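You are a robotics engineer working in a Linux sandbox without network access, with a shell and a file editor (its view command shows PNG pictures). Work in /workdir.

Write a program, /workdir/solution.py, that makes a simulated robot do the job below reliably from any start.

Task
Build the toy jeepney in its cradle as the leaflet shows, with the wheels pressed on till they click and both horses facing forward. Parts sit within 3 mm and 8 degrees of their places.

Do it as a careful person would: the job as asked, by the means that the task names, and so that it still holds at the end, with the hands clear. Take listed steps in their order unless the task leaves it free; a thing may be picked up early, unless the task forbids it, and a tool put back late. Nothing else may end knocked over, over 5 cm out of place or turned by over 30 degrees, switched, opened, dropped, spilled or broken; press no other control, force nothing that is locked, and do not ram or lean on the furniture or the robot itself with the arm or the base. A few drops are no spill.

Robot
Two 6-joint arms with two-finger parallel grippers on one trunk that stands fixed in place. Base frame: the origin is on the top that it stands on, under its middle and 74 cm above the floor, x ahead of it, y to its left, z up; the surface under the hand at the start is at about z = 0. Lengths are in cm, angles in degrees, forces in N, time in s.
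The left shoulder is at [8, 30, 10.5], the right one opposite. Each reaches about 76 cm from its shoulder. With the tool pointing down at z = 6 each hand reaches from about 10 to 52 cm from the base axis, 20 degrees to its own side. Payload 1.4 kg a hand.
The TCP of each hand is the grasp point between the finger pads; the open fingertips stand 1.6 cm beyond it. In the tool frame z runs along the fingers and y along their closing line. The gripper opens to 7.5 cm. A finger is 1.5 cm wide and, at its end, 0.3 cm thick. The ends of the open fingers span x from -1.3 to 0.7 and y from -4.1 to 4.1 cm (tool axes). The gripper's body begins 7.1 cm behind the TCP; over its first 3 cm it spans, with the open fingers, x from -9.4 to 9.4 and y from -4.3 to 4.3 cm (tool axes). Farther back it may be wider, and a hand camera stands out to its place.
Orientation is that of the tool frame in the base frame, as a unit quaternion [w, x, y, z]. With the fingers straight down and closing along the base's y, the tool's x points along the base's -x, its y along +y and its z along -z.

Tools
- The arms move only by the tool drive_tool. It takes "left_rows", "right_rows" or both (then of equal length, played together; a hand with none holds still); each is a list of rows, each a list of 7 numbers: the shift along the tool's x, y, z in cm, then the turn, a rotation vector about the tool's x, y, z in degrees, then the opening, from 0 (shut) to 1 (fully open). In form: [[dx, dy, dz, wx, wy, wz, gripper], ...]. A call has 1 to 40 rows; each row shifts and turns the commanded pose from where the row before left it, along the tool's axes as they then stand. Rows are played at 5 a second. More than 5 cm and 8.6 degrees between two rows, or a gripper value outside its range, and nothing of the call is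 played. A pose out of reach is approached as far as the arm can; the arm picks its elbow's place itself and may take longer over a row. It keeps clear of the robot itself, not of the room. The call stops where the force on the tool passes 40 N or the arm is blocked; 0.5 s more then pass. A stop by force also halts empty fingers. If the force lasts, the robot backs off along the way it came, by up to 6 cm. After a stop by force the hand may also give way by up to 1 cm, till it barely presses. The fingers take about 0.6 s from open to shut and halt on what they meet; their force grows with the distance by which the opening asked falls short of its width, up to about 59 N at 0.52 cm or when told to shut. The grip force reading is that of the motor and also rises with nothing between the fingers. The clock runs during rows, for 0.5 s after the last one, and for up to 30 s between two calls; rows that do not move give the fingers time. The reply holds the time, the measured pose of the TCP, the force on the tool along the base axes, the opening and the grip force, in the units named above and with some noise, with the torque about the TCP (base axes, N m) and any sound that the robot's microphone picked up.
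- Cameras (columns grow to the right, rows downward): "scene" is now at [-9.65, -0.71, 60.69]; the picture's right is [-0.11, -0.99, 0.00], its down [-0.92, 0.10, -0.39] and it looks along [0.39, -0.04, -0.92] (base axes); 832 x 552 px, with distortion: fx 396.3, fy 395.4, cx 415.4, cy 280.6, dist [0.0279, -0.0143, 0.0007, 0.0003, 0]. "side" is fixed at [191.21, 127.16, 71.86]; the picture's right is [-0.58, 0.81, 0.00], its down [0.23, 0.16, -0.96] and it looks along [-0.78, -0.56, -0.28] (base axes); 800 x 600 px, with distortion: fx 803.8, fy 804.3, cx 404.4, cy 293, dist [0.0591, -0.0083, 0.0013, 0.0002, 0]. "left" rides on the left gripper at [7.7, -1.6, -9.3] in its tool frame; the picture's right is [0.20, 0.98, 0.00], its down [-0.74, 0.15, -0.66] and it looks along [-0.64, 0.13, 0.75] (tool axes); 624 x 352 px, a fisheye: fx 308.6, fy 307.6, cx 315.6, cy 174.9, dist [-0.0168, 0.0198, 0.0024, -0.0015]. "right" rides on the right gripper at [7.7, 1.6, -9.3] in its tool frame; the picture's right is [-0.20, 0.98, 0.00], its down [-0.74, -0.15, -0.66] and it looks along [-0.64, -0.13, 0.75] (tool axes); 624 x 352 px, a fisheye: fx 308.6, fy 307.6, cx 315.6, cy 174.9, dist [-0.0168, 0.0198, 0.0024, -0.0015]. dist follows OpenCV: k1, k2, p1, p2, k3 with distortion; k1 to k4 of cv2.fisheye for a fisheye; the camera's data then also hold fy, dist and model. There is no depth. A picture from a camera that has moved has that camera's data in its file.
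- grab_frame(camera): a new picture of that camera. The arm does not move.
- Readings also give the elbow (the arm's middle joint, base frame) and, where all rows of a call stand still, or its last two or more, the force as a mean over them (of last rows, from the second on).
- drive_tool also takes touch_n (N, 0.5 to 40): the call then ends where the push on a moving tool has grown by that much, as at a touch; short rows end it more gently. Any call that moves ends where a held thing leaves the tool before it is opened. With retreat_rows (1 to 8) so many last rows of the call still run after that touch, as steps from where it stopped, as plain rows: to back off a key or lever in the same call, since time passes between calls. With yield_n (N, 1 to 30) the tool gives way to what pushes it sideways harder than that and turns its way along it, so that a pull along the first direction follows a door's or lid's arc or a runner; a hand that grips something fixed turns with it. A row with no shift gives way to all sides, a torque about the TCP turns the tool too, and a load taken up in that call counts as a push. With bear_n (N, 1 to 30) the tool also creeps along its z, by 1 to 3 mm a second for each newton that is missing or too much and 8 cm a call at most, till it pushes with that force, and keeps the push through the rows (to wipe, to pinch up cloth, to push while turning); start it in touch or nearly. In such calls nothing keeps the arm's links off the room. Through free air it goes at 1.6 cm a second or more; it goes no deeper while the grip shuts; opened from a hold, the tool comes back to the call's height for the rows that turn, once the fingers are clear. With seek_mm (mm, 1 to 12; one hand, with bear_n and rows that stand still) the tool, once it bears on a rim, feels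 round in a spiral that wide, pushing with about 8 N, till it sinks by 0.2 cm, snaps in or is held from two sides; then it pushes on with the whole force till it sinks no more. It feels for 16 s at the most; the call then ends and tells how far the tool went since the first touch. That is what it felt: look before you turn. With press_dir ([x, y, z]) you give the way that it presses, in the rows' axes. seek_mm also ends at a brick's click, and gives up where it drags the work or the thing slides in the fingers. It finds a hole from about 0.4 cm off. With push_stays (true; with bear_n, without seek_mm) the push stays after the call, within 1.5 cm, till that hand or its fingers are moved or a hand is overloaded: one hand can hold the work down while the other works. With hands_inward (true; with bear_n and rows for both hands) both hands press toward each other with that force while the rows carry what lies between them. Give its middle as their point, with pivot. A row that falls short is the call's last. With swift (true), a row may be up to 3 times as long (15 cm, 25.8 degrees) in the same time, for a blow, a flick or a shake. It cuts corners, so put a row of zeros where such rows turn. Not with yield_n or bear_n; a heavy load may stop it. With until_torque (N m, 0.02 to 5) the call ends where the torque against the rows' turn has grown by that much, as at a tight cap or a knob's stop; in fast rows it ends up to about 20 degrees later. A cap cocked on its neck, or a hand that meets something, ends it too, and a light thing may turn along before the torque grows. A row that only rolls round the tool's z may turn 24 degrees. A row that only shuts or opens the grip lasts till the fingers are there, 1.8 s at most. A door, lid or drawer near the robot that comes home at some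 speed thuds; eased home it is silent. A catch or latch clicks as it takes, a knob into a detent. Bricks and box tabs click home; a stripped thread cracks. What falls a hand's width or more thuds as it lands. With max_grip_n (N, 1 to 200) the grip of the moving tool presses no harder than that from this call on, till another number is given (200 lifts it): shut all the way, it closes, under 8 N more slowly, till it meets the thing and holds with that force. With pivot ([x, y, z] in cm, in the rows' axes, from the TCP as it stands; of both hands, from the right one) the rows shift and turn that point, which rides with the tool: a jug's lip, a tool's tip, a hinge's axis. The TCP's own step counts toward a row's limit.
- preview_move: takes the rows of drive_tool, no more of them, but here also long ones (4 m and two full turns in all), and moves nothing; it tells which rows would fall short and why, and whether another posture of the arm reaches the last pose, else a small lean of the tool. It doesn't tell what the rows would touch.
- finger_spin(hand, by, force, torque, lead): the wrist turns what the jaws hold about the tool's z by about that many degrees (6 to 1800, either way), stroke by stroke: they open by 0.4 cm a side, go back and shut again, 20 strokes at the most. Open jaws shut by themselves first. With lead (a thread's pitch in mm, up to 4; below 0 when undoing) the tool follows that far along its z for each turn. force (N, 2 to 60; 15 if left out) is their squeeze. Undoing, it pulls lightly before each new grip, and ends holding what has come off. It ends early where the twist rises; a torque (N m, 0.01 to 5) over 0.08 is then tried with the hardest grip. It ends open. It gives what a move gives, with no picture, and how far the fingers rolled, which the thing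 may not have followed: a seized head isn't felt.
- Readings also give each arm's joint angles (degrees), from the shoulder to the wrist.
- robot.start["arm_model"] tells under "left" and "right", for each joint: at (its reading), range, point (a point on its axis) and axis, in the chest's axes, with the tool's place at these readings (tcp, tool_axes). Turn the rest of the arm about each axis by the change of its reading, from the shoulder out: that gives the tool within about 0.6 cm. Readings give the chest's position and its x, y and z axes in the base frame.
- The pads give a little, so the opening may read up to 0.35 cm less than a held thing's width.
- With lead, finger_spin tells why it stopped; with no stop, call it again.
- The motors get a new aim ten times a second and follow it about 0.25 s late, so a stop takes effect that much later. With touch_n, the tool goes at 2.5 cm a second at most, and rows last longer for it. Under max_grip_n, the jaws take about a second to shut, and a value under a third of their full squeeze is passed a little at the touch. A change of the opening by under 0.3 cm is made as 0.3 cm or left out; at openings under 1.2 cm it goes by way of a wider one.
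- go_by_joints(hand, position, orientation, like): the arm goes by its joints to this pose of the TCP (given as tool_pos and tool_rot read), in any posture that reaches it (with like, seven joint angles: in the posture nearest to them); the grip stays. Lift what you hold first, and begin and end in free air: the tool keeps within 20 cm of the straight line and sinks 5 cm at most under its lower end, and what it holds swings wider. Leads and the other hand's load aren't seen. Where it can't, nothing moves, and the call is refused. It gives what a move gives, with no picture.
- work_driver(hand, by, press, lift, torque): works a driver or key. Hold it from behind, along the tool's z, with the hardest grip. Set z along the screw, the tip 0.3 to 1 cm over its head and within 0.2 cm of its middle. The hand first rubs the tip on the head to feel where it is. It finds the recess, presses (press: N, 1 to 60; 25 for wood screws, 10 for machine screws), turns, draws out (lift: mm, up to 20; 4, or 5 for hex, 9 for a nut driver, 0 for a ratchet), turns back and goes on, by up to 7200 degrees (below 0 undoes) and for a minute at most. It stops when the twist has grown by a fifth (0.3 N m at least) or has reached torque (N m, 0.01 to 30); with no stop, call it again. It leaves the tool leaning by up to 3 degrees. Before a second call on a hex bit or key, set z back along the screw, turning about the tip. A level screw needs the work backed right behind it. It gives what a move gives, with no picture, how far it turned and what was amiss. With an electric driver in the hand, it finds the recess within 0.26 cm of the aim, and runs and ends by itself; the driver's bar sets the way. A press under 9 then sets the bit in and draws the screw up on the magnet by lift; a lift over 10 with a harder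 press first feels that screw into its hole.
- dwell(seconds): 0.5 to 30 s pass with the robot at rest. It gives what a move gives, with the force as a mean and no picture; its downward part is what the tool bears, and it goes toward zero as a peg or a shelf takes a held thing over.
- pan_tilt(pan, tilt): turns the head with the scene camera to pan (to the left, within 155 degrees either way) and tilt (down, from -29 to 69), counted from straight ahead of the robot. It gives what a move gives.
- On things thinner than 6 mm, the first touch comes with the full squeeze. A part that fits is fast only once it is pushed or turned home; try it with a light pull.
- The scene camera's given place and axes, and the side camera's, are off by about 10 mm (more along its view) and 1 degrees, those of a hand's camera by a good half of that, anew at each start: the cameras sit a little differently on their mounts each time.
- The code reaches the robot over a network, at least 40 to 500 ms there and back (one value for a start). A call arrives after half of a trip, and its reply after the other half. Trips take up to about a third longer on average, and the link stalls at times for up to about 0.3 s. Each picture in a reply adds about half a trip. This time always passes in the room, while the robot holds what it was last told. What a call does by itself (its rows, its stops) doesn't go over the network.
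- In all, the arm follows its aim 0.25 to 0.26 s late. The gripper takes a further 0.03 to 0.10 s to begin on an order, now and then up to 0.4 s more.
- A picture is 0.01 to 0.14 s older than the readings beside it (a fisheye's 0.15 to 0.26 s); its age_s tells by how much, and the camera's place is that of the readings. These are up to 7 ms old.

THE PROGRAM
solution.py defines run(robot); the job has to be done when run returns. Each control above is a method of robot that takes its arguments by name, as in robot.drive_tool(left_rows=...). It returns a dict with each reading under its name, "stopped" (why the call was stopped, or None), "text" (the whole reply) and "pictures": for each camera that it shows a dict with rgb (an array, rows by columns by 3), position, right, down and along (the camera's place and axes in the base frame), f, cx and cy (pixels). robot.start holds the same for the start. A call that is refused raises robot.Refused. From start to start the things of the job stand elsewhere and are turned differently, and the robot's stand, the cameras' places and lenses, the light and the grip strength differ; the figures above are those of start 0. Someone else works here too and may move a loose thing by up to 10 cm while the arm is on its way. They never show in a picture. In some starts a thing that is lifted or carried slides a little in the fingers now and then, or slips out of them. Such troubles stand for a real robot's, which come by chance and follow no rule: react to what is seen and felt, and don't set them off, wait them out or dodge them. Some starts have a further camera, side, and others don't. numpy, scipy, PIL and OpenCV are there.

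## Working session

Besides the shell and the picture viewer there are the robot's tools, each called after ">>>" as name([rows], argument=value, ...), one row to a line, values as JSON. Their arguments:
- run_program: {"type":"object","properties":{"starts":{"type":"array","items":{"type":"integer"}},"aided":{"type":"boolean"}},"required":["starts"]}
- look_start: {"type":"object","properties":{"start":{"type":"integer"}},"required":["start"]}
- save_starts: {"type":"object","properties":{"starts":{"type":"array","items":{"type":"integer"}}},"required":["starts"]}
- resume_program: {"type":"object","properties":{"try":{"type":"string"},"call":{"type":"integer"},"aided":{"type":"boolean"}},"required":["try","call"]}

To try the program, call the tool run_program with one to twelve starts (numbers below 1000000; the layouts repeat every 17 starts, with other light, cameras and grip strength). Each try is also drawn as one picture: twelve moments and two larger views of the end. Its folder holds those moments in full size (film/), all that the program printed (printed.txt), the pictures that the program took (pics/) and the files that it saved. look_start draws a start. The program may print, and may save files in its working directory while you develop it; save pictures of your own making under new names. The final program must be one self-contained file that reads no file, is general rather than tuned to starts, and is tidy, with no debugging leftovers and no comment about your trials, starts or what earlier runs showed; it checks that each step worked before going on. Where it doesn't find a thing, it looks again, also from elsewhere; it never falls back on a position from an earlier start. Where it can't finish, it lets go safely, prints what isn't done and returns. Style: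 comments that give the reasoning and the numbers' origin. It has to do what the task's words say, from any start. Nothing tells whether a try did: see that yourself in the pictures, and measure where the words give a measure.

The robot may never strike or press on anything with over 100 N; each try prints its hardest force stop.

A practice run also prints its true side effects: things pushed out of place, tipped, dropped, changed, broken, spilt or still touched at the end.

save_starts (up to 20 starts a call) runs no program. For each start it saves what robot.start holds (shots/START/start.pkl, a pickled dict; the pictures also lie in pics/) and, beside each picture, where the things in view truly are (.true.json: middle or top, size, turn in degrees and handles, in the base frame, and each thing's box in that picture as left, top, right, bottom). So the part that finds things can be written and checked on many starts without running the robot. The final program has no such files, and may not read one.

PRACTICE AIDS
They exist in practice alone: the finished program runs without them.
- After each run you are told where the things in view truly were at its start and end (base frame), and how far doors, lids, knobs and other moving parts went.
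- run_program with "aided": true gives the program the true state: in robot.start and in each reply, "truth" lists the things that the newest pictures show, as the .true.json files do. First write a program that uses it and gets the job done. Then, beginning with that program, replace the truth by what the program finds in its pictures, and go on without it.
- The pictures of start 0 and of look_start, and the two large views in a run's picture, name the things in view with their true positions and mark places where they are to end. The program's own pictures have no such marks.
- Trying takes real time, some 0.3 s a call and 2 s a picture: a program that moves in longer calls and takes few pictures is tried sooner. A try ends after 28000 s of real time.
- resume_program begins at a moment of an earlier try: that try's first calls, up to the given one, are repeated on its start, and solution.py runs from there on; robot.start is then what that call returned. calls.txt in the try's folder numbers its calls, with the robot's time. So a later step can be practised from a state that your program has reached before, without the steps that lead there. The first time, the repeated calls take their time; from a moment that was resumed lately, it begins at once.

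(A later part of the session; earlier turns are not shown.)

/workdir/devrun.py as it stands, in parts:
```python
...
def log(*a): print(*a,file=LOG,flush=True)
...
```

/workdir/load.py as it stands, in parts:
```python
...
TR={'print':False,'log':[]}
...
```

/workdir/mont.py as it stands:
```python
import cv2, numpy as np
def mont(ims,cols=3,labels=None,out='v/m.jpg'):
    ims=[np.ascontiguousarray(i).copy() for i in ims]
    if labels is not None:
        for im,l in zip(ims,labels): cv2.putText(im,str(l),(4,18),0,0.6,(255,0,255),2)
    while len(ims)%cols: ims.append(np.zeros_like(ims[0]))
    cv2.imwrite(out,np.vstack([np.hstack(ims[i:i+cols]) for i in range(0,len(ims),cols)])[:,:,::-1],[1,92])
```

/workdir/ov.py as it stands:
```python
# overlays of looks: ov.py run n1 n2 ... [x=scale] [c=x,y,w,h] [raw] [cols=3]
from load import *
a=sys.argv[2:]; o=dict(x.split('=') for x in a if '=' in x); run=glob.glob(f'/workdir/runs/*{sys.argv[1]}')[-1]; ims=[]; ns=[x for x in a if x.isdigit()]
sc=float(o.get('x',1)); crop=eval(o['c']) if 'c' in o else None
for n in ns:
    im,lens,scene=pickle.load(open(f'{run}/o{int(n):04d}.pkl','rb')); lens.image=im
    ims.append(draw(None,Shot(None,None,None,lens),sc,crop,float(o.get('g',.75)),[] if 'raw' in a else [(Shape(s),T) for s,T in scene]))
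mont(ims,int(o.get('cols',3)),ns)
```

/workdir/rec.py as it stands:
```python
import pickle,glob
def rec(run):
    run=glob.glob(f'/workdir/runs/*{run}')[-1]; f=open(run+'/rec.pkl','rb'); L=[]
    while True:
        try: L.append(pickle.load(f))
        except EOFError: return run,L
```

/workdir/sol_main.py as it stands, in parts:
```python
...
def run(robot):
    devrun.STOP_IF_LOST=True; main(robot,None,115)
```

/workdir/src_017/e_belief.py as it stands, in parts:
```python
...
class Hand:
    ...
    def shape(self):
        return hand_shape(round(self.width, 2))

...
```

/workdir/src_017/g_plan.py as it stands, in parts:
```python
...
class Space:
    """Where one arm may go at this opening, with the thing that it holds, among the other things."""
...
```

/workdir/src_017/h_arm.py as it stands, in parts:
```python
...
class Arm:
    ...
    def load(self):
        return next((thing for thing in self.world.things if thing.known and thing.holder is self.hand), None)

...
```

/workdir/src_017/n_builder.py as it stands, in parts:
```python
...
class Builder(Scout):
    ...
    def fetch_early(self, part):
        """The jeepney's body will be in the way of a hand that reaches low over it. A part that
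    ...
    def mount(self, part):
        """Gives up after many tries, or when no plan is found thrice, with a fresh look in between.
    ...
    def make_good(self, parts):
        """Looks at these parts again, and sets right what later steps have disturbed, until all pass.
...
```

```bash
cd /workdir; ls -lt | head -50 | awk '{print $6,$7,$8,$9}' | tr '\n' ';'; echo; ls | tr '\n' ' '; echo; diff -rq src src_017; ls runs | tr '\n' ' ' | cut -c1-1500
```

```text
   ;Dec 29 07:30 runs;Dec 29 07:27 __pycache__;Dec 29 07:25 NOTES.md;Dec 29 07:25 solution.py;Dec 29 07:25 sol_main.py;Dec 29 07:25 devrun.py;Dec 29 07:25 src_017;Dec 29 07:23 src_015;Dec 29 07:23 src_016;Dec 29 07:23 src;Dec 29 07:23 v;Dec 29 07:19 src_014;Dec 29 07:18 sv;Dec 29 07:17 src_013;Dec 29 07:16 src_012;Dec 29 07:14 src_011;Dec 29 07:13 shots;Dec 29 07:13 pics;Dec 29 07:13 start0;Dec 29 04:26 fake.py;Dec 29 04:25 e2.py;Dec 29 04:25 e1.py;Dec 29 01:57 load.py;Dec 29 01:51 ev.sh;Dec 28 23:18 e4.py;Dec 28 23:15 t70.py;Dec 28 23:10 e3.py;Dec 28 23:07 t69.py;Dec 28 23:06 endpose.py;Dec 28 23:05 t68.py;Dec 28 23:00 t67.py;Dec 28 23:00 t66.py;Dec 28 22:59 t65.py;Dec 28 22:58 t64.py;Dec 28 22:58 texts.py;Dec 28 22:56 pecks.py;Dec 28 22:54 t63.py;Dec 28 22:54 t62.py;Dec 28 21:08 o1.txt;Dec 28 21:04 o2.txt;Dec 28 20:57 t61.py;Dec 28 20:53 t60.py;Dec 28 20:52 t59.py;Dec 28 20:46 t58.py;Dec 28 20:46 mksv.py;Dec 28 20:44 t57.py;Dec 28 20:43 t56.py;Dec 28 20:41 wheels.pkl;Dec 28 20:41 t55.py;
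NOTES.md __pycache__ build.py cal1.pkl cal1.py cal2.py cal3.pkl cal3.py crop.py dev.py devrun.py ds.py e1.py e2.py e3.py e4.py ed.py endpose.py ev.sh fake.py far.py fr.pkl fr2.pkl gen1.py gen2.py hops.py ins.py kerr.py kin.py lay.py leaf.py load.py mj.py mkds.py mksv.py mont.py o1.txt o2.txt ov.py par.pkl path1.pkl path2.pkl pecks.py pics plot.py pm.py rec.py rect.py runs seg.sh shots sol_main.py solution.py src src_011 src_012 src_013 src_014 src_015 src_016 src_017 start0 sv t1.py t10.py t11.py t12.py t13.py t14.py t15.py t16.py t2.py t20.py t21.py t22.py t23.py t24.py t25.py t26.py t27.py t3.py t30.py t31.py t32.py t33.py t34.py t35.py t36.py t37.py t38.py t39.py t4.py t40.py t41.py t42.py t43.py t44.py t45.py t46.py t47.py t48.py t49.py t5.py t50.py t51.py t52.py t53.py t54.py t55.py t56.py t57.py t58.py t59.py t6.py t60.py t61.py t62.py t63.py t64.py t65.py t66.py t67.py t68.py t69.py t7.py t70.py t8.py t9.py texts.py tr.py v vis0.py wb.pkl wheels.pkl 
002_start10 003_start10 004_start10 005_start10 006_start0 006_start13 006_start5 006_start6 007_start1 007_start11 007_start12 007_start14 007_start15 007_start16 007_start2 007_start3 007_start4 007_start7 007_start8 007_start9 008_start10 008_start7 009_start10 009_start7 010_start10 010_start7 011_start0 011_start1 011_start10 011_start13 011_start16 011_start2 011_start3 011_start4 011_start5 011_start6 011_start7 011_start8 012_start17 012_start18 012_start19 012_start20 012_start21 012_start22 012_start25 012_start26 012_start30 012_start31 012_start33 012_start37 013_start34 013_start35 013_start36 013_start38 013_start39 013_start41 013_start42 013_start43 013_start47 013_start48 013_start50 013_start54 014_start68 014_start70 014_start71 014_start72 014_start73 014_start76 014_start77 014_start78 014_start79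 014_start81 014_start82 014_start84 015_start100 015_start101 015_start85 015_start87 015_start88 015_start89 015_start93 015_start94 015_start95 015_start97 015_start98 015_start99 016_start102 016_start103 016_start105 016_start107 016_start108 016_start109 016_start111 016_start112 016_start113 016_start114 016_start115 016_start118 017_start121 017_start122 017_start123 017_start124 017_start125 017_start127 017_start128 017_start131 017_start132 017_start133 017_start134 017_start135 018_start124 018_start127 018_start128 018_start134 018_start135 018_start136 018_start137 018_start141 018_start144 018_start145 018_start146 018_start152 
```

```bash
cd /workdir; cat devrun.py load.py sol_main.py
```

```text
"""Development harness: logging, overlays, checkpoints."""
import load,pickle,time,os,traceback
from load import *
class Rec:
    def __init__(s,robot): s.r=robot; s.start=robot.start; s.Refused=robot.Refused; s.n=0; s.t0=time.time(); s.limit=1e18; s.truth={}; s.clock=0; s.f=open('rec.pkl','wb'); s.note(robot.start); pickle.dump(('start',None,robot.start),s.f)
    def note(s,r):
        s.clock=r.get('clock',s.clock)
        if 'truth' in r: s.truth=r['truth']
    def __getattr__(s,k):
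        if k.startswith('__'): raise AttributeError(k)
        def call(**a):
            if time.time()>s.limit or os.path.exists('/workdir/STOP'): raise TimeUp
            r=getattr(s.r,k)(**a); s.n+=1; s.note(r); pickle.dump((k,a,r),s.f); s.f.flush(); return r
        return call
LOG=None; R=None
def log(*a): print(*a,file=LOG,flush=True)
def f(v,n=2): return ' '.join(f'{x:.{n}f}' for x in np.ravel(v))
def fT(T): d=untwist(T); return f(d[:3])+' | '+f(d[3:]/DEG,1)
TRK=[]; AT={}; STOP_IF_LOST=False
def vs_truth(B,things):
    """believed minus true middle, in the chassis frame"""
    ch=[t for t in R.truth if 'chassis' in t['name']]
    if ch: R.ch=ch[0]
    if not things or 'ch' not in R.__dict__: return ''
    C=flat(*R.ch['centre'][:2],R.ch['yaw']*DEG); th=things[0]; c=[t for t in R.truth if NAMES.get(t['name'])==th.kind]
    if not c or not th.known: return ''
    p=apply(inv(B.chassis.pose)@th.pose,th.shape.centre)-(B.chassis.shape.centre[0],0,0); t=min(c,key=lambda t:np.linalg.norm(apply(inv(C),t['centre'])-p))
    return '|| true '+f(apply(inv(C),t['centre']),1)+f" yaw {t['yaw']-R.ch['yaw']:.0f} err "+f(p-apply(inv(C),t['centre']))+('' if R.ch['centre'][2]==3.8 else f" CHASSIS z {R.ch['centre'][2]}")
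def hook(what,*a):
    t=f'{R.n:4d} {R.clock:6.1f} {(time.time()-R.t0)/60:5.1f}m'
    if what=='play':
        arm,rows,o=a; r=arm.reply; n=arm.name; extra=[l for l in r['text'].split('\n') if not l.startswith(('left','right','clock','chest','head','truth'))]
        log(t,n[0],f'rows {len(rows)}',{k:v for k,v in o.items() if k!='press_dir'} or '','lag',fT(inv(arm.reading)@arm.command),'F',f(r[n+'_ft_force'],0),'w',arm.width,r['stopped'] or '',' '.join(extra)[:300])
    elif what=='track':
        W,shot,th,m,found=a
        if m.length: TRK.append(f"{getattr(th,'kind','hand')}{'' if found else '!'} {m.score:.2f}/{m.surprise:.1f}/{m.length:.0f}")
    elif what=='look':
        B,shot,things,found=a; log(t,'  look',', '.join(TRK),vs_truth(B,things)); TRK.clear()
        pickle.dump((shot.view.image.clip(0,255).astype(np.uint8),shot.hand.lens,[(sh.solids,T) for sh,T in B.world.scene(shot.hand)]),open(f'o{R.n:04d}.pkl','wb'))
    elif what=='fit':
        W,shot,th,m,place=a; log(t,'  fit',th.kind,f(m.lying[:2,3],0),f'{yaw_of(m.lying)/DEG:.0f} {m.score:.2f}/{m.evidence:.1f}')
    elif what=='move':
        B,m=a; TRK.clear(); log(t,'MOVE',m.part.kind,m.hand.name,f'cost {m.cost:.1f}','grip',fT(m.grip),'skew',f(rotvec(m.skew[:3,:3])/DEG,0),'to',getattr(m.seat and m.seat.holder,'kind','table'))
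    elif what=='gripped':
        B,arm,m=a; log(t,'  gripped',arm.width,'of',m.width,'off',fT(inv(m.part.pose@m.grip@m.skew)@arm.hand.pose))
    elif what in('seated','hover','peck'):
        B,arm,seat=a; log(t,'  '+what,fT(inv(seat_pose(seat))@arm.load.pose),*(['aim',f(B.aside@seat_pose(seat)[:3,:3])] if what=='peck' else []),'in hand',fT(arm.load.local))
    elif what=='step':
        B,k=a; save(B,k)
        if k in AT: AT[k](B)
    elif what=='left':
        B,part,seat=a; log(t,'  LEFT',part.kind,fT(inv(seat_pose(seat))@part.pose))
    elif what=='SETBACK' and 'was not found' in a[0] and STOP_IF_LOST: log(t,'   SETBACK',a[0]); raise TimeUp
    else: log(t,'  ',what,*[x if isinstance(x,(str,int)) else f(x) for x in a if isinstance(x,(str,int,float,np.ndarray))])
def begin(robot):
    global LOG,R
    LOG=open('log.txt','w'); R=Rec(robot); TR['hook']=hook; return R
def save(B,name):
    for a in B.arms.values(): a.robot=None; a.reply={k:v for k,v in a.reply.items() if k not in('pictures','truth')}
    pickle.dump((B,R.n),open(f'ck_{name}.pkl','wb')); log('CHECKPOINT',name,'call',R.n)
    for a in B.arms.values(): a.robot=R
def restore(path):
    B,R.n=pickle.load(open(path,'rb'))
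    for a in B.arms.values(): a.robot=R
    return B
class TimeUp(BaseException): pass
def main(robot,order=None,minutes=1e9):
    R=begin(robot); R.limit=time.time()+60*minutes
    try:
        if order is None: load.run(R)
        else: B=Builder(R); B.survey(); steps=B.steps()
        for k in order or ():
            if callable(k): k(B); continue
            part,seat=steps[k]; save(B,k)
            try: B.mount(part)
            except Exception as e:
                log(traceback.format_exc()); print(k,part.kind,repr(e))
                if not isinstance(e,(Setback,Defeat)) or any(a.load for a in B.arms.values()): break
    except TimeUp: print('time up')
    except Exception: log(traceback.format_exc()); print(traceback.format_exc())
    log('END real',time.time()-R.t0,'cpu',time.process_time())
_route=Space.route
def _dbg(S,a,b,*x):
    r=_route(S,a,b,*x)
    if r is None:
        log('NOWAY',S.hand.name,a/DEG,b/DEG,'clear',S.clearance(np.array([a,b])),'room',S.hand.links.room(np.array([a,b]))/DEG,'\n exits',S.clearance(np.array(S.exits(a))),S.clearance(np.array(S.exits(b))),S.hand.pose_at(a)[:3,3],S.hand.pose_at(b)[:3,3])
        c,rad=arm_balls(S.hand,np.array([a,b]),S.width,S.load)
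        for sh,T in S.bodies:
            g=[gaps(x,rad,[(sh,T)]) for x in c]
            if min(map(min,g))<1: log('   near',[k for k,v in SHAPES.items() if v is sh],[f'{x.min():.2f} ball {x.argmin()}/{len(x)}' for x in g])
    return r
Space.route=_dbg
import glob,pickle,time,os,sys
TR={'print':False,'log':[]}
def trace(what,*a):
    if 'hook' in TR: TR['hook'](what,*a)
for f in sorted(glob.glob('/workdir/'+os.environ.get('SRC','src')+'/*.py')): exec(compile(open(f).read(),f,'exec'))
np.set_printoptions(precision=2,suppress=True,linewidth=170)
from mont import mont
def draw(world,shot,scale=1,crop=None,gam=.8,scene=None):
    if scene is None:
        shot.hand.stand_at(shot.q,shot.width); scene=world.scene(shot.hand)
    im=cv2.resize((255*np.clip(shot.view.image/255.,0,1)**gam).astype(np.uint8),None,fx=scale,fy=scale,interpolation=cv2.INTER_CUBIC)
    for j in range(len(scene)):
        e=Edges(shot.view,[scene[j]]+scene[:j]+scene[j+1:],3/scale,2000)
        q=np.rint((e.pixels+.5)*scale-.5).astype(int); im[q[:,1],q[:,0]]=(255,0,255)
    if crop: x,y,w,h=[int(c*scale) for c in crop]; im=im[y:y+h,x:x+w]
    return im
NAMES={'jeepney chassis':'chassis','jeepney leaflet':'leaflet','toy roof':'roof','toy bonnet':'bonnet','toy bench':'bench','route sign':'sign','parts board':'board','toy wheel':'wheel','side panel':'panel','toy horse':'horse','windscreen':'windscreen'}
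def survey(s):
    start=pickle.load(open(f'/workdir/shots/{s%17}/start.pkl','rb'))
    _,L=pickle.load(open(sorted(glob.glob(f'/workdir/runs/00[678]_start{s}/log.pkl'))[-1],'rb'))
    tr={}
    for h,r,g in L:
        for t in g['truth']: tr[NAMES.get(t['name']),tuple(t['centre'])]=t
    W=World(start); shots=[]
    for h,r,g in L:
        H=W.hands[h]; shots.append(Shot(H,H.links.inverse(quaternion_pose(r,h))[0][0],r[h+'_width'],View(g['pictures'][h])))
    return W,shots,tr
def true_world(s):
    """World with true poses"""
    import lay
    start=pickle.load(open(f'/workdir/shots/{s}/start.pkl','rb')); tr={}
    for t in lay.things(s): tr[NAMES.get(t['name']),tuple(t['centre'])]=t
    for f in glob.glob(f'/workdir/runs/00[467]_start{s}/log.pkl'):
        L=pickle.load(open(f,'rb'))
        for x in (L[1] if isinstance(L,tuple) else L):
            for t in x[-1].get('truth',[]): tr[NAMES.get(t['name']),tuple(t['centre'])]=t
    W=World(start); z=spread(.01,.01)
    for h,H in W.hands.items(): H.stand_at(np.radians([0,-20,90,80,0,0]),7.5)
    g=lambda k:[t for (kk,_),t in tr.items() if kk==k]
    t=g('chassis')[0]; C=flat(*t['centre'][:2],t['yaw']*DEG); W.add('chassis').put(None,C,z)
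    for t in g('panel'):
        side=1 if apply(inv(C),t['centre'])[1]>0 else -1
        b=W.add('left board' if side>0 else 'right board'); b.put(None,flat(*t['centre'][:2],t['yaw']*DEG)@shift(4,-4*side,0),z)
        for k,T,_ in board_slots(side)[:5 if side>0 else 4]: W.add(k).put(b,T,z)
    for t in g('leaflet')[:1]: W.add('leaflet').put(None,flat(*t['centre'][:2],(t['yaw']+90)*DEG),z)
    if not g('leaflet'): W.add('leaflet').put(None,C@shift(28,-2,0),z)
    for k in ('bench','bonnet','roof','sign'):
        for t in g(k): W.add(k).put(None,flat(*t['centre'][:2],t['yaw']*DEG,.8*(k=='sign' and s==5)),z)
    return W
_wi=World.__init__
def _wi2(s,start):
    _wi(s,start)
    for n,h in s.hands.items(): h.lens=Lens(start['pictures'][n])
World.__init__=_wi2
_vi=View.__init__
View.__init__=lambda s,p,t=None:_vi(s,p,[] if t is None else t)
import sys,os; sys.path.insert(0,'/workdir')
os.environ['OMP_NUM_THREADS']=os.environ['OPENBLAS_NUM_THREADS']='1'
import devrun,load
from devrun import *
cv2.setNumThreads(1)
def run(robot):
    devrun.STOP_IF_LOST=True; main(robot,None,115)
```

```bash
cd /workdir; for d in 013_start34 014_start68 015_start85 016_start102 017_start127 018_start134; do echo $d $(ls runs/$d | wc -l) $(ls runs/$d | grep -v -E "^o[0-9]|^ck" | tr '\n' ' '); done; ls sv | wc -l; cat ed.py build.py mont.py tr.py; df -h /workdir | tail -1
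```

```text
013_start34 38 calls.txt film.png log.txt printed.txt rec.pkl solution.py
014_start68 141 calls.txt film.png log.txt printed.txt solution.py
015_start85 0
016_start102 0
017_start127 0
018_start134 171 calls.txt film film.png log.txt pics printed.txt rec.pkl solution.py
36
def sub(f,a,b,n=1):
    f='/workdir/src/'+[x for x in __import__('os').listdir('/workdir/src') if x.startswith(f)][0] if len(f)==1 else f
    s=open(f).read(); assert s.count(a)>=1,(f,a); assert n!=1 or s.count(a)==1,(f,a,s.count(a)); open(f,'w').write(s.replace(a,b))
"""src/*.py -> one self-contained file without the trace lines"""
import glob,re,sys,ast
text=''.join(open(f).read() for f in sorted(glob.glob('/workdir/src/*.py')))
text=re.sub(r'^ *trace\(.*\)\n','',text,flags=re.M); ast.parse(text); assert 'trace("' not in text
open(sys.argv[1] if len(sys.argv)>1 else '/workdir/solution.py','w').write(text); print(text.count('\n'),'lines; longest',max(map(len,text.split('\n'))))
import cv2, numpy as np
def mont(ims,cols=3,labels=None,out='v/m.jpg'):
    ims=[np.ascontiguousarray(i).copy() for i in ims]
    if labels is not None:
        for im,l in zip(ims,labels): cv2.putText(im,str(l),(4,18),0,0.6,(255,0,255),2)
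    while len(ims)%cols: ims.append(np.zeros_like(ims[0]))
    cv2.imwrite(out,np.vstack([np.hstack(ims[i:i+cols]) for i in range(0,len(ims),cols)])[:,:,::-1],[1,92])
# truth changes over a run: tr.py RUN [min move]
import sys,numpy as np
from rec import rec
run,L=rec(sys.argv[1]); th=float(sys.argv[2]) if len(sys.argv)>2 else .5; flt=sys.argv[3:]
last={}
for n,(k,a,r) in enumerate(L):
    for t in r.get('truth',[]):
        if flt and not any(x in t['name'] for x in flt): continue
        c=np.array(t['centre']); key=t['name']; P=last.setdefault(key,[])
        d=[np.linalg.norm(c-p[0])+abs((t['yaw']-p[1]+180)%360-180)/15 for p in P]
        if not d or min(d)>th: P.append((c,t['yaw'])); print(n,key,c,t['yaw'],t['size'],t['foot_top_z'])
/dev/vda        252G  9.8G   72G  13% /
```

```bash
cd /workdir; cat src/j_planner.py src/i_grips.py
```

```text
# ----------------------------------------------------------------------------------------------
# Planning the next move of a part: straight to its seat, or by way of one or two stops, where
# it gets another grip or another hand. Costs are in about the risk of a tilt of 40 degrees.
# ----------------------------------------------------------------------------------------------
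Move = collections.namedtuple("Move", "cost part hand grip width skew opening seat")

# Beyond the reach of a square grip, the fingers may close askew: the part then leans over and turns
# on the spot (degrees) into line with the pads. A slot lets it lean, but its board would turn too.
SKEWS = sorted((abs(lean) / 4 + abs(turn) / 8, lean, turn)
               for lean in (0, -8, 8, -16, 16) for turn in (0, -5, 5, -10, 10, -20, 20, -30, 30, -45, 45))
TURN_IN_SLOT, STOP_COST = 10, 5
SIGHT = np.array([-0.6, 0, 0.8])        # from the hand's camera to the pads, in the tool frame
# The cost of standing a part upright on the table, where it may tip over.
TOP_HEAVY = {"wheel": 4, "panel": 4, "windscreen": 4, "horse": 3}


class Planner:
    def __init__(self, world, part, without=(), keep_off=(), failed=()):
        """`without` are things taken to be gone; stops are to be far from the places `keep_off`;
        grips and stops like those of the `failed` moves are dearer."""
        self.world, self.part, self.without, self.keep_off = world, part, [part, *without], keep_off
        self.grips, self.hands = Grips(part), list(world.hands.values())
        self.spaces = [Space(world, hand, OPEN, self.without, other_parked=True) for hand in self.hands]
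        self.grips.keep_clear_of([thing for thing in world.things if thing.known and thing.holder is part])
        self.take, self.skew, self.opening = map(np.array, zip(*map(self.takes, self.spaces)))
        self.shunned, self.failed = np.zeros(self.take.shape), [move for move in failed if move.part is part]
        for move in self.failed:
            unlike = np.linalg.norm((self.grips.pose - move.grip) * (3, 3, 3, 1), axis=(1, 2))
            self.shunned[self.hands.index(move.hand)] += 3 * ramp(unlike, 3, 1)
        self.take = self.take + self.shunned * (not isinstance(part.holder, Hand))

    def costs(self, space, T, spare=SPARE_TO_TAKE, way_out=LIFT):
        return pose_costs(space, T @ self.grips.pose, self.grips.width, self.grips.width + spare, way_out)

    def takes(self, space):
        """For each grip, the cost of taking the part where it is, and the skew and opening for that."""
        grips, part = self.grips, self.part
        cost, skews, openings = np.full(len(grips.cost), np.inf), grips.pose.copy(), grips.width.copy()
        if isinstance(part.holder, Hand):
            cost[0] = 0 if part.holder is space.hand else np.inf
            return cost, skews, openings
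        X = part.pose @ grips.pose
        # In a slot, the part has to lean about its foot, or it would push the board along.
        lever = (X[:, 2] @ np.r_[PAD, 1] - part.pose[2, 3] - 0.4) * (part.holder is not None)
        for extra, lean, turn in SKEWS[:1] if part.kind == "wheel" else SKEWS:
            if part.holder is not None:
                extra += abs(turn) / 3 if abs(turn) <= TURN_IN_SLOT else np.inf
            # What costs much more than the best take can't win, not even if it spares a stop.
            i = np.flatnonzero((np.minimum(cost, cost.min() + STOP_COST + 3) > extra + grips.cost) & (X[:, 2, 2] < -0.3))
            if len(i):
                skew = skewed(X[i], lean, turn, lever[i])
                spare = SPARE_TO_TAKE + np.hypot(lean, turn) / 14 + np.round(2 * lever[i] * np.sin(abs(lean) * DEG), 1)
                opening = np.minimum(grips.width[i] + spare, OPEN)
                new = extra + grips.cost[i] + pose_costs(space, X[i] @ skew, grips.width[i], opening, LIFT)
                for k in np.flatnonzero(new < cost[i]):
                    if not extra or straddles(part.shape, grips.pose[i[k]] @ skew[k], opening[k]):
                        cost[i[k]], skews[i[k]], openings[i[k]] = new[k], skew[k], opening[k]
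        return cost, skews, openings

    def leaves(self, seat):
        """For each hand and grip, the cost of setting the part into the seat."""
        strays = [(thing.shape, thing.pose) for thing in self.world.things
                  if thing.known and thing.holder is None and thing not in self.without and thing.kind in FACES]
        swept = np.vstack([apply(shift(out * way_out_of(seat)) @ seat_pose(seat), self.part.shape.skin) for out in (0, 0.7, 1.4)])
        if gaps(swept, np.zeros(len(swept)), strays).min() < 0.6:
            return np.full(self.take.shape, np.inf)
        return self.grips.best_in_family(self.poor_view(seat) + np.array([
            self.costs(space, seat_pose(seat), SPARE_TO_LEAVE, way_out_of(seat)) for space in self.spaces]))

    def poor_view(self, seat):
        """A camera that looks level can't tell how far the part is from a slot or a peg below it.
        That is worst for a bench, which has to meet two pegs at once."""
        sight = (seat_pose(seat) @ self.grips.pose)[:, 2, :3] @ SIGHT
        weight = 0 if seat.holder is None else {"wheel": 0, "bench": 10}.get(self.part.kind, 5)
        return weight * ramp(-sight, 0.5, 0.1)

    def best(self, total, seat):
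        h, k = np.unravel_index(total.argmin(), total.shape)
        return Move(total[h, k], self.part, self.hands[h], self.grips.pose[k], self.grips.width[k],
                    self.skew[h, k], self.opening[h, k], seat)

    def next_move(self, seat):
        """Close to the arm's foot, the camera may find room only if the horse goes in at a slant.
        It then rights itself; it would stay leaning beyond 12 degrees."""
        if self.part.kind == "horse" and np.isinf(self.leaves(seat).min()):
            slants = [pose(rot([lean * DEG, 0, turn * DEG])) for lean in (-8, 8) for turn in (0, -4, 4)]
            seat = min((seat._replace(slant=slant) for slant in slants), key=lambda seat: self.leaves(seat).min())
        leave = self.leaves(seat) + self.shunned
        direct = self.best(self.take + leave, seat)
        if direct.cost < STOP_COST + 2 or np.isinf(leave.min()):
            return direct
        return min(direct, self.to_stop(leave), key=lambda move: move.cost)

    def to_stop(self, leave=0):
        """The best move to a stop, if it costs `leave` to finish with each hand and grip."""
        move = self.best(self.take + np.inf, None)
        for crowded in (False, True):
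            if np.isinf(move.cost) and np.isfinite(self.take.min()):
                move = self.to_one_of(self.slot_stops() + self.table_stops(crowded), leave)
        return move

    def to_one_of(self, stops, leave):
        """Stops on the table are first rated as if it were bare, and in full only once they seem best."""
        if not stops:
            return self.best(self.take + np.inf, None)
        stops, extra = [stop for stop, _ in stops], STOP_COST + np.array([cost for _, cost in stops], float)
        for move in self.failed:
            extra += [2 * (np.linalg.norm((seat_pose(stop) - seat_pose(move.seat))[:3, 3]) < 2) for stop in stops]
        bare = [Space(self.world, hand, OPEN, self.world.things, other_parked=True) for hand in self.hands]

        def rate(stop, spaces):
            return [self.costs(space, seat_pose(stop)) for space in spaces]
        exact = np.array([stop.holder is not None for stop in stops])
        work = np.array([rate(stop, self.spaces if full else bare) for stop, full in zip(stops, exact)], np.float32)
        unseen = np.array([[self.poor_view(stop)] for stop in stops], np.float32)
        while True:
            down, up = self.grips.best_in_family(work + unseen), work + self.grips.cost
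            last = extra + (up + leave).min((1, 2))
            by_way_of = down + last[:, None, None]
            onward = np.minimum(last, extra + (up + by_way_of.min(0)).min((1, 2)))
            total = self.take + down + onward[:, None, None]
            first = total.min((1, 2)).argmin()
            k = (up[first] + by_way_of).min((1, 2)).argmin() if exact[first] and onward[first] < last[first] else first
            if exact[k] or np.isinf(total[first].min()):
                return self.best(total[first], stops[first])
            work[k], exact[k] = rate(stops[k], self.spaces), True

    def wanted_free(self, place):
        return any(np.linalg.norm(place[:2] - spot[:2]) < 10 + self.part.shape.radius for spot in self.keep_off)

    def slot_stops(self):
        """Empty slots in the boards, either way round. All are as wide, so a panel also stands on end
        in a windscreen's, and a horse stands in any."""
        kind, stops = self.part.kind, []
        for board in (thing for thing in self.world.things if thing.known and thing.kind.endswith("board")):
            others = [(thing.shape, thing.pose) for thing in self.world.things
                      if thing.known and thing not in (board, self.part)]
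            for slot_kind, T, _ in board_slots(1 if board.kind == "left board" else -1):
                ways = [np.eye(4)] * (slot_kind == kind)
                if (slot_kind, kind) == ("windscreen", "panel"):
                    ways = [flat(0, 0, np.pi / 2) @ resting(kind, (0, turn, 0)) for turn in (-90, 90)]
                if kind == "horse" and slot_kind in ("windscreen", "sign", "panel"):
                    ways = [flat(0, 0, np.pi / 2 * (slot_kind != "panel"))]
                place = apply(board.pose @ T, [(0, 0, 0.5)])
                if gaps(place, np.zeros(1), others)[0] > 0.8 and not self.wanted_free(place[0]):
                    stops += [(Seat(board, T @ flat(0, 0, yaw) @ way, LIFT), 1) for way in ways for yaw in (0, np.pi)]
        return stops

    def stances(self):
        """The ways of leaving the part on the table, with their costs. One that has tumbled may have
        to be turned over by stages; and at a pinch it is let go of just as it hangs, from close above."""
        part = self.part
        turns = [((0, 0, 0), TOP_HEAVY.get(part.kind, 0))] + [((0, 90, 0), 3)] * (part.kind == "bench")
        if part.kind == "wheel" or part.tumbled:
            turns += [(turn, 1) for turn in TUMBLED.get(part.kind, ())]
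        stances = [(resting(part.kind, turn), cost) for turn, cost in turns]
        if isinstance(part.holder, Hand):
            hanging = rotvec(rot([0, np.pi, 0]) @ part.local[:3, :3]) / DEG
            stances.append((shift(0.6 * UP) @ resting(part.kind, hanging), 15))
        return stances

    def table_stops(self, crowded):
        """Poses on bare table, in the best spots for each hand and for both together. On a crowded
        table more spots are tried, and with less room round them."""
        world, bodies, kind = self.world, self.world.bodies([self.part]), self.part.kind
        spots = np.array([(x, y, 1.0) for x in np.arange(-30, 70, 2) for y in np.arange(-50, 100, 2)])
        spots = spots[world.on_table(spots, 3) & (gaps(spots, np.zeros(len(spots)), bodies) > 2.5)]
        spots = spots[[not self.wanted_free(spot) for spot in spots]]
        elbow_room = cKDTree(np.vstack([apply(T, shape.skin) for shape, T in bodies])).query(spots)[0]
        # A hand works best 25 to 42 cm from its foot, and in front of the head's pole.
        awkward = np.array([np.maximum(np.abs(np.linalg.norm(spots - hand.links.foot, axis=1) - 33.5) - 8.5, 0)
                            for hand in self.hands]) + np.maximum(5 - spots[:, 0], 0)
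        chosen = []
        for weights, count in (((0.5, 0), 5), ((0.5, 0.5), 16 if crowded else 3)):
            merit = np.minimum(elbow_room, 12) - weights @ awkward
            for _ in range(min(count, len(spots))):
                chosen.append(merit.argmax())
                merit[np.linalg.norm(spots - spots[chosen[-1]], axis=1) < 5] -= 3
        skin, yaws = self.part.shape.skin[::3], np.arange(0, 360, 24) * DEG

        def comes_down_freely(T):
            swept = np.vstack([apply(T, skin) + up * UP for up in (0, 3.5)])
            return gaps(swept, np.zeros(len(swept)), bodies).min() > (1 if crowded else 2)
        poses = [(flat(*spots[k, :2], yaw) @ stance, cost) for k in set(chosen) for stance, cost in self.stances()
                 for yaw in (yaws[:1] if kind == "wheel" and abs(stance[2, 1]) > 0.99 else yaws)]
        return [(Seat(None, T, LIFT), cost) for T, cost in poses if comes_down_freely(T)]


# ----------------------------------------------------------------------------------------------
# A part beyond the reach of any grip is drawn nearer. With the hand rolled on its side and nearly
# level, the shut fingers reach 7 cm farther than a grip does. On a flat top they would only slide,
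# as they rub no harder than the table: their sloping underside has to lie on a far edge.
# ----------------------------------------------------------------------------------------------
CELL, CELLS = 0.2, 45       # height maps: cm a cell, and cells to either side of the part's middle
GRID = np.stack(np.meshgrid(*[np.arange(-CELLS, CELLS + 1) * CELL] * 2, 0, indexing="ij"), -1)[:, :, 0]


def height_map(shape, T):
    rays = unit(GRID.reshape(-1, 3) - 1000 * UP)
    depth = shape.cast(apply(inv(T), 1000 * UP), rays @ T[:3, :3])[0]
    return np.maximum(1000 + depth * rays[:, 2], 0).reshape(GRID.shape[:2])


def resting_heights(heights, R):
    """Over each cell: the height of the tool point at which the shut fingers, turned by R, touch
    the part, and where (x, y) they touch it."""
    ring = np.concatenate([np.linspace(a, b, 25) for a, b in itertools.pairwise([(0, -1), (0, 1), (1, 1), (1, -1), (0, -1)])])
    points = np.vstack([np.c_[0.54 + (back - 0.54) * ring[:, 0], outer * ring[:, 1], np.full(len(ring), z)] @ R.T
                        for z in np.arange(1.6, -3, -0.08) for back, _, outer in [finger_section(z)]])
    points = points[np.argsort(points[:, 2])]
    cells, lowest = np.unique(np.rint(points[:, :2] / CELL).astype(int), axis=0, return_index=True)
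    padded, n = np.pad(heights, CELLS), len(heights)
    touching = np.array([padded[i:i + n, j:j + n] - z for (i, j), z in zip(cells + CELLS, points[lowest, 2])], np.float32)
    return touching.max(0), GRID[..., :2] + cells[touching.argmax(0)] * CELL


def chance_of_holding(resting_at, contact, way):
    """For each cell, the chance that the part follows a pull along `way`. The fingers should rise
    squarely along the pull, also if they come down 0.4 cm off, should have no drop beside them, and
    should pull in line with the part's middle. The weights come from a friction model of the parts."""
    slope = np.stack(np.gradient(cv2.blur(resting_at, (3, 3)), CELL), -1)
    rise = slope @ way
    square = rise / (np.linalg.norm(slope, axis=2) + 1e-6)
    merit = (1.3 * square + minimum_filter(square, 5).clip(0, 1) + 3 * minimum_filter(rise, 5).clip(0, 0.25)
             - 1.4 * np.minimum(resting_at - minimum_filter(resting_at, 5), 1)
             - 0.45 * np.abs(contact @ (way[1], -way[0])) - 0.3 * np.maximum(contact @ way, 0))
    return ((minimum_filter(rise, 3) > 0.12) & (minimum_filter(square, 3) > 0.4)) / (1 + np.exp(0.2 - merit))


def plan_drag(world, hand, part, tried):
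    """How many cm nearer the part is likely to come, the tool's pose in the part's frame, and the
    shift to make. It shuns the spots (part's frame) that have been `tried`."""
    middle = apply(part.pose, part.shape.centre)
    frame = flat(*middle[:2], np.arctan2(*(middle - hand.links.foot)[1::-1]))     # x points away from the arm
    heights, skin = height_map(part.shape, inv(frame) @ part.pose), apply(part.pose, part.shape.skin)
    pulls = []
    for turn in np.arange(-60, 61, 15) * DEG:
        way = -np.array([np.cos(turn), np.sin(turn), 0])
        free = [gaps(skin + cm * frame[:3, :3] @ way, np.zeros(len(skin)), world.obstacles([part])).min() > 0.8
                for cm in range(2, 10)]
        length = 1 + np.argmin([*free, False])
        pulls += [length * way] * int(length > 2)
    fresh = np.ones(heights.shape)
    for spot in tried:
        fresh *= 1 - 0.4 * ramp(np.linalg.norm((GRID - apply(inv(frame) @ part.pose, spot))[..., :2], axis=2), 2.5, 1)
    options = []
    for tilt, roll in itertools.product(range(50, 76, 5), (-105, -90, -75, -60, -30, 0, 30, 60, 75, 90, 105)):
        R = hand.links.forward([0, 0, np.pi / 2, (90 - tilt) * DEG, 0, roll * DEG])[0][0, :3, :3]
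        resting_at, contact = resting_heights(heights, R)
        for pull in pulls:
            gain = -pull[0] * chance_of_holding(resting_at, contact, unit(pull[:2])) * fresh
            i, j = np.nonzero(gain > 0.5)
            X = np.tile(pose(R), (len(i), 1, 1))
            X[:, :3, 3] = np.c_[GRID[i, j, :2], resting_at[i, j]]
            room = hand.postures(shift(1.5 * UP) @ frame @ X)[1]
            gain = gain[i, j] * (1 - 0.25 * ramp(room, 8 * DEG, 0)) * (room > 2 * DEG)
            options += [(gain[k], frame @ X[k], frame[:3, :3] @ pull) for k in np.argsort(-gain)[:6:2] if gain[k]]
    space, balls = Space(world, hand, 0, [part], other_parked=True), hand_balls(0, 0)
    for gain, X, pull in sorted(options, key=lambda option: -option[0]):
        q, room = hand.postures(np.array([shift(share * pull) @ X for share in np.linspace(0, 1, 6)]))
        lies_on_it = gaps(apply(shift(0.3 * UP) @ X, balls[:, :3]), balls[:, 3], [(part.shape, part.pose)]).min() < 0
        if room.min() > 1 * DEG and space.clearance(q).min() > 0.45 and not lies_on_it:
            return gain, inv(part.pose) @ X, pull
    return 0, None, None


# ----------------------------------------------------------------------------------------------
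# Grips. A grip is the tool's pose in a part's frame. Grips that differ only by a turn under
# which the part looks the same form a family: any member may take it and any other set it down.
# ----------------------------------------------------------------------------------------------
def off_centre(spot, axis, offsets, cost):
    """Spots to either side, for a part that lies flat: the tips then stay above the table. They
    stand 0.7 cm beyond the spot, and 1 cm at a slant."""
    return [(np.add(spot, side * by * np.eye(3)[axis]), cost + by) for side in SIDES for by in offsets]


# Per kind: closing axis, width there, and pairs of (where the pads go, extra cost).
FACES = {
    "wheel": [(0, 4.36, [((0, 0.15, 0), 0), *off_centre((0, 0, 0), 1, [0.5], 0.5)])],
    "bench": [(1, 1.5, [((0, 0, 1.8), 0), ((-2.2, 0, 1.8), 0.5), ((-4.2, 0, 1.8), 1.5), ((-3.5, 0, 0.9), 2)])],
    "bonnet": [(1, 5.46, [((0, 0, 2.2), 0), ((-2, 0, 2.3), 0.7), ((2, 0, 2.3), 0.7)]),
               (0, 2.44, [((-1.79, side * 1.6, 4.1), 8) for side in SIDES])],       # by a horse's socket
    "roof": [(1, 3.86, [((1.3, 0, 2.15), 0), ((-1.2, 0, 2.15), 0.3)])],
    "panel": [(1, 0.66, [((x, 0, 5.0), (x / 5) ** 2) for x in (0, -3.6, 3.6, -6.6, 6.6)])],
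    "windscreen": [(0, 0.66, [((0, y, 5.0), abs(y) / 4) for y in (0, -2.3, 2.3)]), (1, 6.06, [((0, 0, 4.6), 0.8)])],
    "sign": [(0, 0.66, [((0, 0, 1.7), 0)]), (1, 5.12, [((0, 0, 1.7), 0.8)])],
    "horse": [(1, 0.58, [((-0.05, 0, 1.95), 0), ((-0.9, 0, 2.6), 1.0), ((0.7, 0, 2.2), 1.2)])],
}
# More of them for a part that has tumbled.
EDGES = {
    "wheel": [(0, 4.36, off_centre((0, 0, 0), 1, [0.8], 1.5))],
    "bench": [(2, 2.12, off_centre((-3.5, 0, 1.06), 1, [0.35], 2) + off_centre((0, 0, 1.06), 1, [0.35], 1.5))],
    "bonnet": [(1, 5.46, [(spot, 1) for spot in ((0, 0, -0.1), (3.2, 0, 0.3), (-3.2, 0, 0.3), (3.3, 0, 1.0))])],
    "panel": [(2, 6.17, off_centre((-4.5, 0, 3.08), 1, [0.55, 0.8], 2.5) + off_centre((4.5, 0, 3.08), 1, [0.55, 0.8], 2.5))],
    "windscreen": [(1, 6.06, off_centre((0, 0, 3.2), 0, [0.55, 0.8], 2.5))],
    "sign": [(1, 5.12, off_centre((0, 0, 1.7), 0, [0.55, 0.8], 2.5))],
    "horse": [(0, 2.47, off_centre((0.18, 0, 1.7), 1, [0.55, 0.8], 4))],
}
SPARE_TO_TAKE, SPARE_TO_LEAVE = 1.2, 0.7    # cm that the fingers open beyond the part's width
LIFT = 1.5 * UP     # frees a part from any slot or peg, with 0.7 cm to spare

# A place for a part: its pose in a holder's frame (None: the table), the shift that frees it,
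# and the turn with which the part is held there before it is let go of.
Seat = collections.namedtuple("Seat", "holder local way_out slant", defaults=[np.eye(4)])


def seat_pose(seat):
    return (seat.local if seat.holder is None else seat.holder.pose @ seat.local) @ seat.slant


def way_out_of(seat):
    return seat.way_out if seat.holder is None else seat.holder.pose[:3, :3] @ seat.way_out


def same_looking_turns(kind):
    if kind == "wheel":
        return np.array([pose(rot([0, a, 0])) for a in np.arange(0, 360, 15) * DEG])
    return np.array([np.eye(4)] + [flat(0, 0, np.pi)] * (kind in ("bench", "sign")))


@functools.lru_cache(maxsize=None)
def grips_on(kind, tumbled):
    """Rows of (pose, width, extra cost), for every tilt at which the hand keeps clear of the part."""
    rows = []
    for (axis, width, spots), sign in itertools.product(FACES[kind] + EDGES.get(kind, []) * tumbled, SIDES):
        closing, fingers = sign * np.eye(3)[axis], np.eye(3)[axis - 1]
        balls = hand_balls(round(min(width + 0.6, OPEN), 1), 0)
        for (spot, cost), tilt in itertools.product(spots, np.arange(0, 360, 10) * DEG):
            T = pose(np.c_[np.cross(closing, fingers), closing, fingers] @ rot([0, tilt, 0]), spot) @ shift(-PAD)
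            if (SHAPES[kind].distance(apply(T, balls[:, :3])) > balls[:, 3] - 0.05).all():
                rows.append((T, width, cost))
    return rows


class Grips:
    """All grips on a part, family after family; if it is in a hand, that grip comes first."""

    def __init__(self, part):
        rows = [(inv(part.local), part.holder.width, 0)] if isinstance(part.holder, Hand) else []
        poses, widths, costs = map(np.array, zip(*rows, *grips_on(part.kind, part.tumbled)))
        turns = same_looking_turns(part.kind)
        self.size, self.pose = len(turns), (turns @ poses[:, None]).reshape(-1, 4, 4)
        self.width, self.cost = np.repeat(widths, self.size), np.repeat(costs, self.size)

    def keep_clear_of(self, riders):
        """Makes those grips dear at which the hand would touch what stands on the part."""
        for rider, k in itertools.product(riders, range(len(self.pose))):
            balls = hand_balls(round(min(self.width[k] + SPARE_TO_TAKE, OPEN), 1), 0)
            self.cost[k] += 20 * (gaps(apply(self.pose[k], balls[:, :3]), balls[:, 3], [(rider.shape, rider.local)]).min() < 0.3)

    def best_in_family(self, costs):
        """For each grip (last axis), the least cost among the members of its family."""
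        return np.repeat(costs.reshape(*costs.shape[:-1], -1, self.size).min(-1), self.size, axis=-1)


def skewed(X, lean, turn, below):
    """For tool poses X, the step that leans the closing line and turns it about the upright, about
    points that lie `below` the pads."""
    up, steps = X[:, 2, :3], np.tile(np.eye(4), (len(X), 1, 1))
    leaned, pivot = Rotation.from_rotvec(lean * DEG * np.cross(up, (0, 1, 0))), PAD - below[:, None] * up
    turned = Rotation.from_rotvec(turn * DEG * up) * leaned
    steps[:, :3, :3], steps[:, :3, 3] = turned.as_matrix(), pivot - turned.apply(pivot)
    return steps


def straddles(shape, T, opening):
    """Whether the open fingers can come to the pose T, in a part's frame, without touching it."""
    balls = hand_balls(round(opening, 1), 0)
    balls = np.vstack([balls[balls[:, 2] > -5] - (0, 0, back, 0) for back in (0, 1.5)])
    return (shape.distance(apply(T, balls[:, :3])) - balls[:, 3]).min() > 0.2


def pose_costs(space, X, widths, openings, way_out, slack=0):
    """The cost (inf: impossible) of working at tool poses X: the hand has to come and go along its
    fingers at that opening, and to make the shift `way_out` at that width. Upright and roomy is cheap.
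    With `slack` at 1, the margins that the joints' limits and the hand's balls have are given up."""
    cost, jaws = np.full(len(X), np.inf), np.broadcast_to(np.c_[widths, np.minimum(openings, OPEN)], (len(X), 2))
    hand, possible = space.hand, X[:, 2, 2] < -0.3
    for shut, wide in np.unique(jaws[possible], axis=0):
        i = np.flatnonzero(possible & (jaws == (shut, wide)).all(1))
        clear, room = np.full(len(X), FAR), np.full(len(X), np.inf)
        for back, out, space.width in ((0, 0, wide), (STAND_OFF / 2, 0, wide), (0, 1, shut), (0, 0, shut), (STAND_OFF, 0, wide)):
            q, to_limits = hand.postures(shift(out * way_out) @ X[i] @ shift(0, 0, -back))
            room[i] = np.minimum(room[i], to_limits)
            if back < STAND_OFF:        # at a pinch, half the stand-off will do
                i, q = (array[to_limits > (1 - 1.5 * slack) * DEG] for array in (i, q))
            if len(i):
                clear[i] = np.minimum(clear[i], space.clearance(q))
            i = i[clear[i] > -0.15 * slack]
        cost[i] = 2 * (np.arccos(np.clip(-X[i, 2, 2], -1, 1)) ** 2 + ramp(room[i], 12 * DEG, 0) ** 2 +
                       ramp(clear[i], 0.6, 0) ** 2)
    return cost
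```

```bash
cd /workdir; cat rec.py; ls -la runs/018_*/rec.pkl | awk '{print $5/1e6,$9}'; cat > replay.py <<'E'
# SRC=src_NNN python replay.py RUN n1 n2 .. : replays a recorded run from the nearest checkpoint, dumps (builder, shot, things) at the looks of these calls
import os,sys; os.environ['OMP_NUM_THREADS']=os.environ['OPENBLAS_NUM_THREADS']='1'
import devrun,load
from devrun import *
name=sys.argv[1]; want=sorted(map(int,sys.argv[2:])); d=glob.glob(f'/workdir/runs/*{name}')[-1]
def records():
    f=open(d+'/rec.pkl','rb')
    while True:
        try: yield pickle.load(f)
        except EOFError: return
class Done(BaseException): pass
class Replay:
    class Refused(Exception): pass
    def __init__(s): s.it=records(); s.start=next(s.it)[2]; s.n=0; s.truth=s.start.get('truth',[])
    def skip(s,n):
        while s.n<n: r=next(s.it)[2]; s.n+=1; s.truth=r.get('truth',s.truth)
    def __getattr__(s,k):
        if k.startswith('__'): raise AttributeError(k)
        def call(**a):
            if s.n>=want[-1]: raise Done
            kk,aa,r=next(s.it); s.n+=1; s.truth=r.get('truth',s.truth)
            if kk!=k or any(np.shape(a[x])!=np.shape(aa.get(x)) for x in a): print('DIVERGED at',s.n,kk,k); raise Done
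            return r
        return call
R=Replay(); os.makedirs('/tmp/rp',exist_ok=True)
def hook(what,*a):
    if what=='look' and R.n in want:
        B=a[0]
        for arm in B.arms.values(): arm.robot=None
        pickle.dump((B,a[1],a[2],R.truth),open(f'/tmp/rp/{name}_{R.n}.pkl','wb')); print('dumped',R.n)
        for arm in B.arms.values(): arm.robot=R
TR['hook']=hook; Space.route=devrun._route
cks=[(int(l.split()[3]),int(l.split()[1])) for l in open(d+'/log.txt') if l.startswith('CHECKPOINT')]
cks=[c for c in cks if c[0]<want[0]]
try:
    if not cks: load.run(R)
    n,k0=max(cks); B,_=pickle.load(open(f'{d}/ck_{k0}.pkl','rb')); R.skip(n)
    for arm in B.arms.values(): arm.robot=R
    parts=list(B.seats)
    for k in range(k0,14):
        if k==8:
            for small in parts[-3:]: B.fetch_early(small)
        B.mount(parts[k])
    B.make_good(parts[6:])
except (Done,Defeat): pass
E
cat > dumps.py <<'E'
from load import *
def dump(name,run='018'):
    s,n=name.split('_'); return pickle.load(open(f'/tmp/rp/{run}_start{s}_{n}.pkl','rb'))
def ck(name,k,run='018'): return pickle.load(open(f'/workdir/runs/{run}_start{name}/ck_{k}.pkl','rb'))[0]
E
export OMP_NUM_THREADS=1 OPENBLAS_NUM_THREADS=1; time SRC=src_017 python replay.py 018_start134 191 193 195 197 202 204 240 242; grep -E "fit bonnet" runs/018_start134/log.txt; python ov.py 018_start134 191 193 195 242 cols=2
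```

```text
import pickle,glob
def rec(run):
    run=glob.glob(f'/workdir/runs/*{run}')[-1]; f=open(run+'/rec.pkl','rb'); L=[]
    while True:
        try: L.append(pickle.load(f))
        except EOFError: return run,L
126.994 runs/018_start124/rec.pkl
93.999 runs/018_start127/rec.pkl
122.199 runs/018_start128/rec.pkl
108.83 runs/018_start134/rec.pkl
111.599 runs/018_start135/rec.pkl
61.225 runs/018_start136/rec.pkl
117.63 runs/018_start137/rec.pkl
106.082 runs/018_start141/rec.pkl
98.066 runs/018_start144/rec.pkl
102.834 runs/018_start145/rec.pkl
96.709 runs/018_start146/rec.pkl
101.42 runs/018_start152/rec.pkl
dumped 191
dumped 193
dumped 195
dumped 197
dumped 202
dumped 204
dumped 240
dumped 242
  18   24.0   2.4m   fit bonnet 57 61 -77 0.51/4.2
  18   24.0   2.4m   fit bonnet 56 60 101 0.56/4.7
real	0m16.998s
user	0m16.507s
sys	0m0.368s
```

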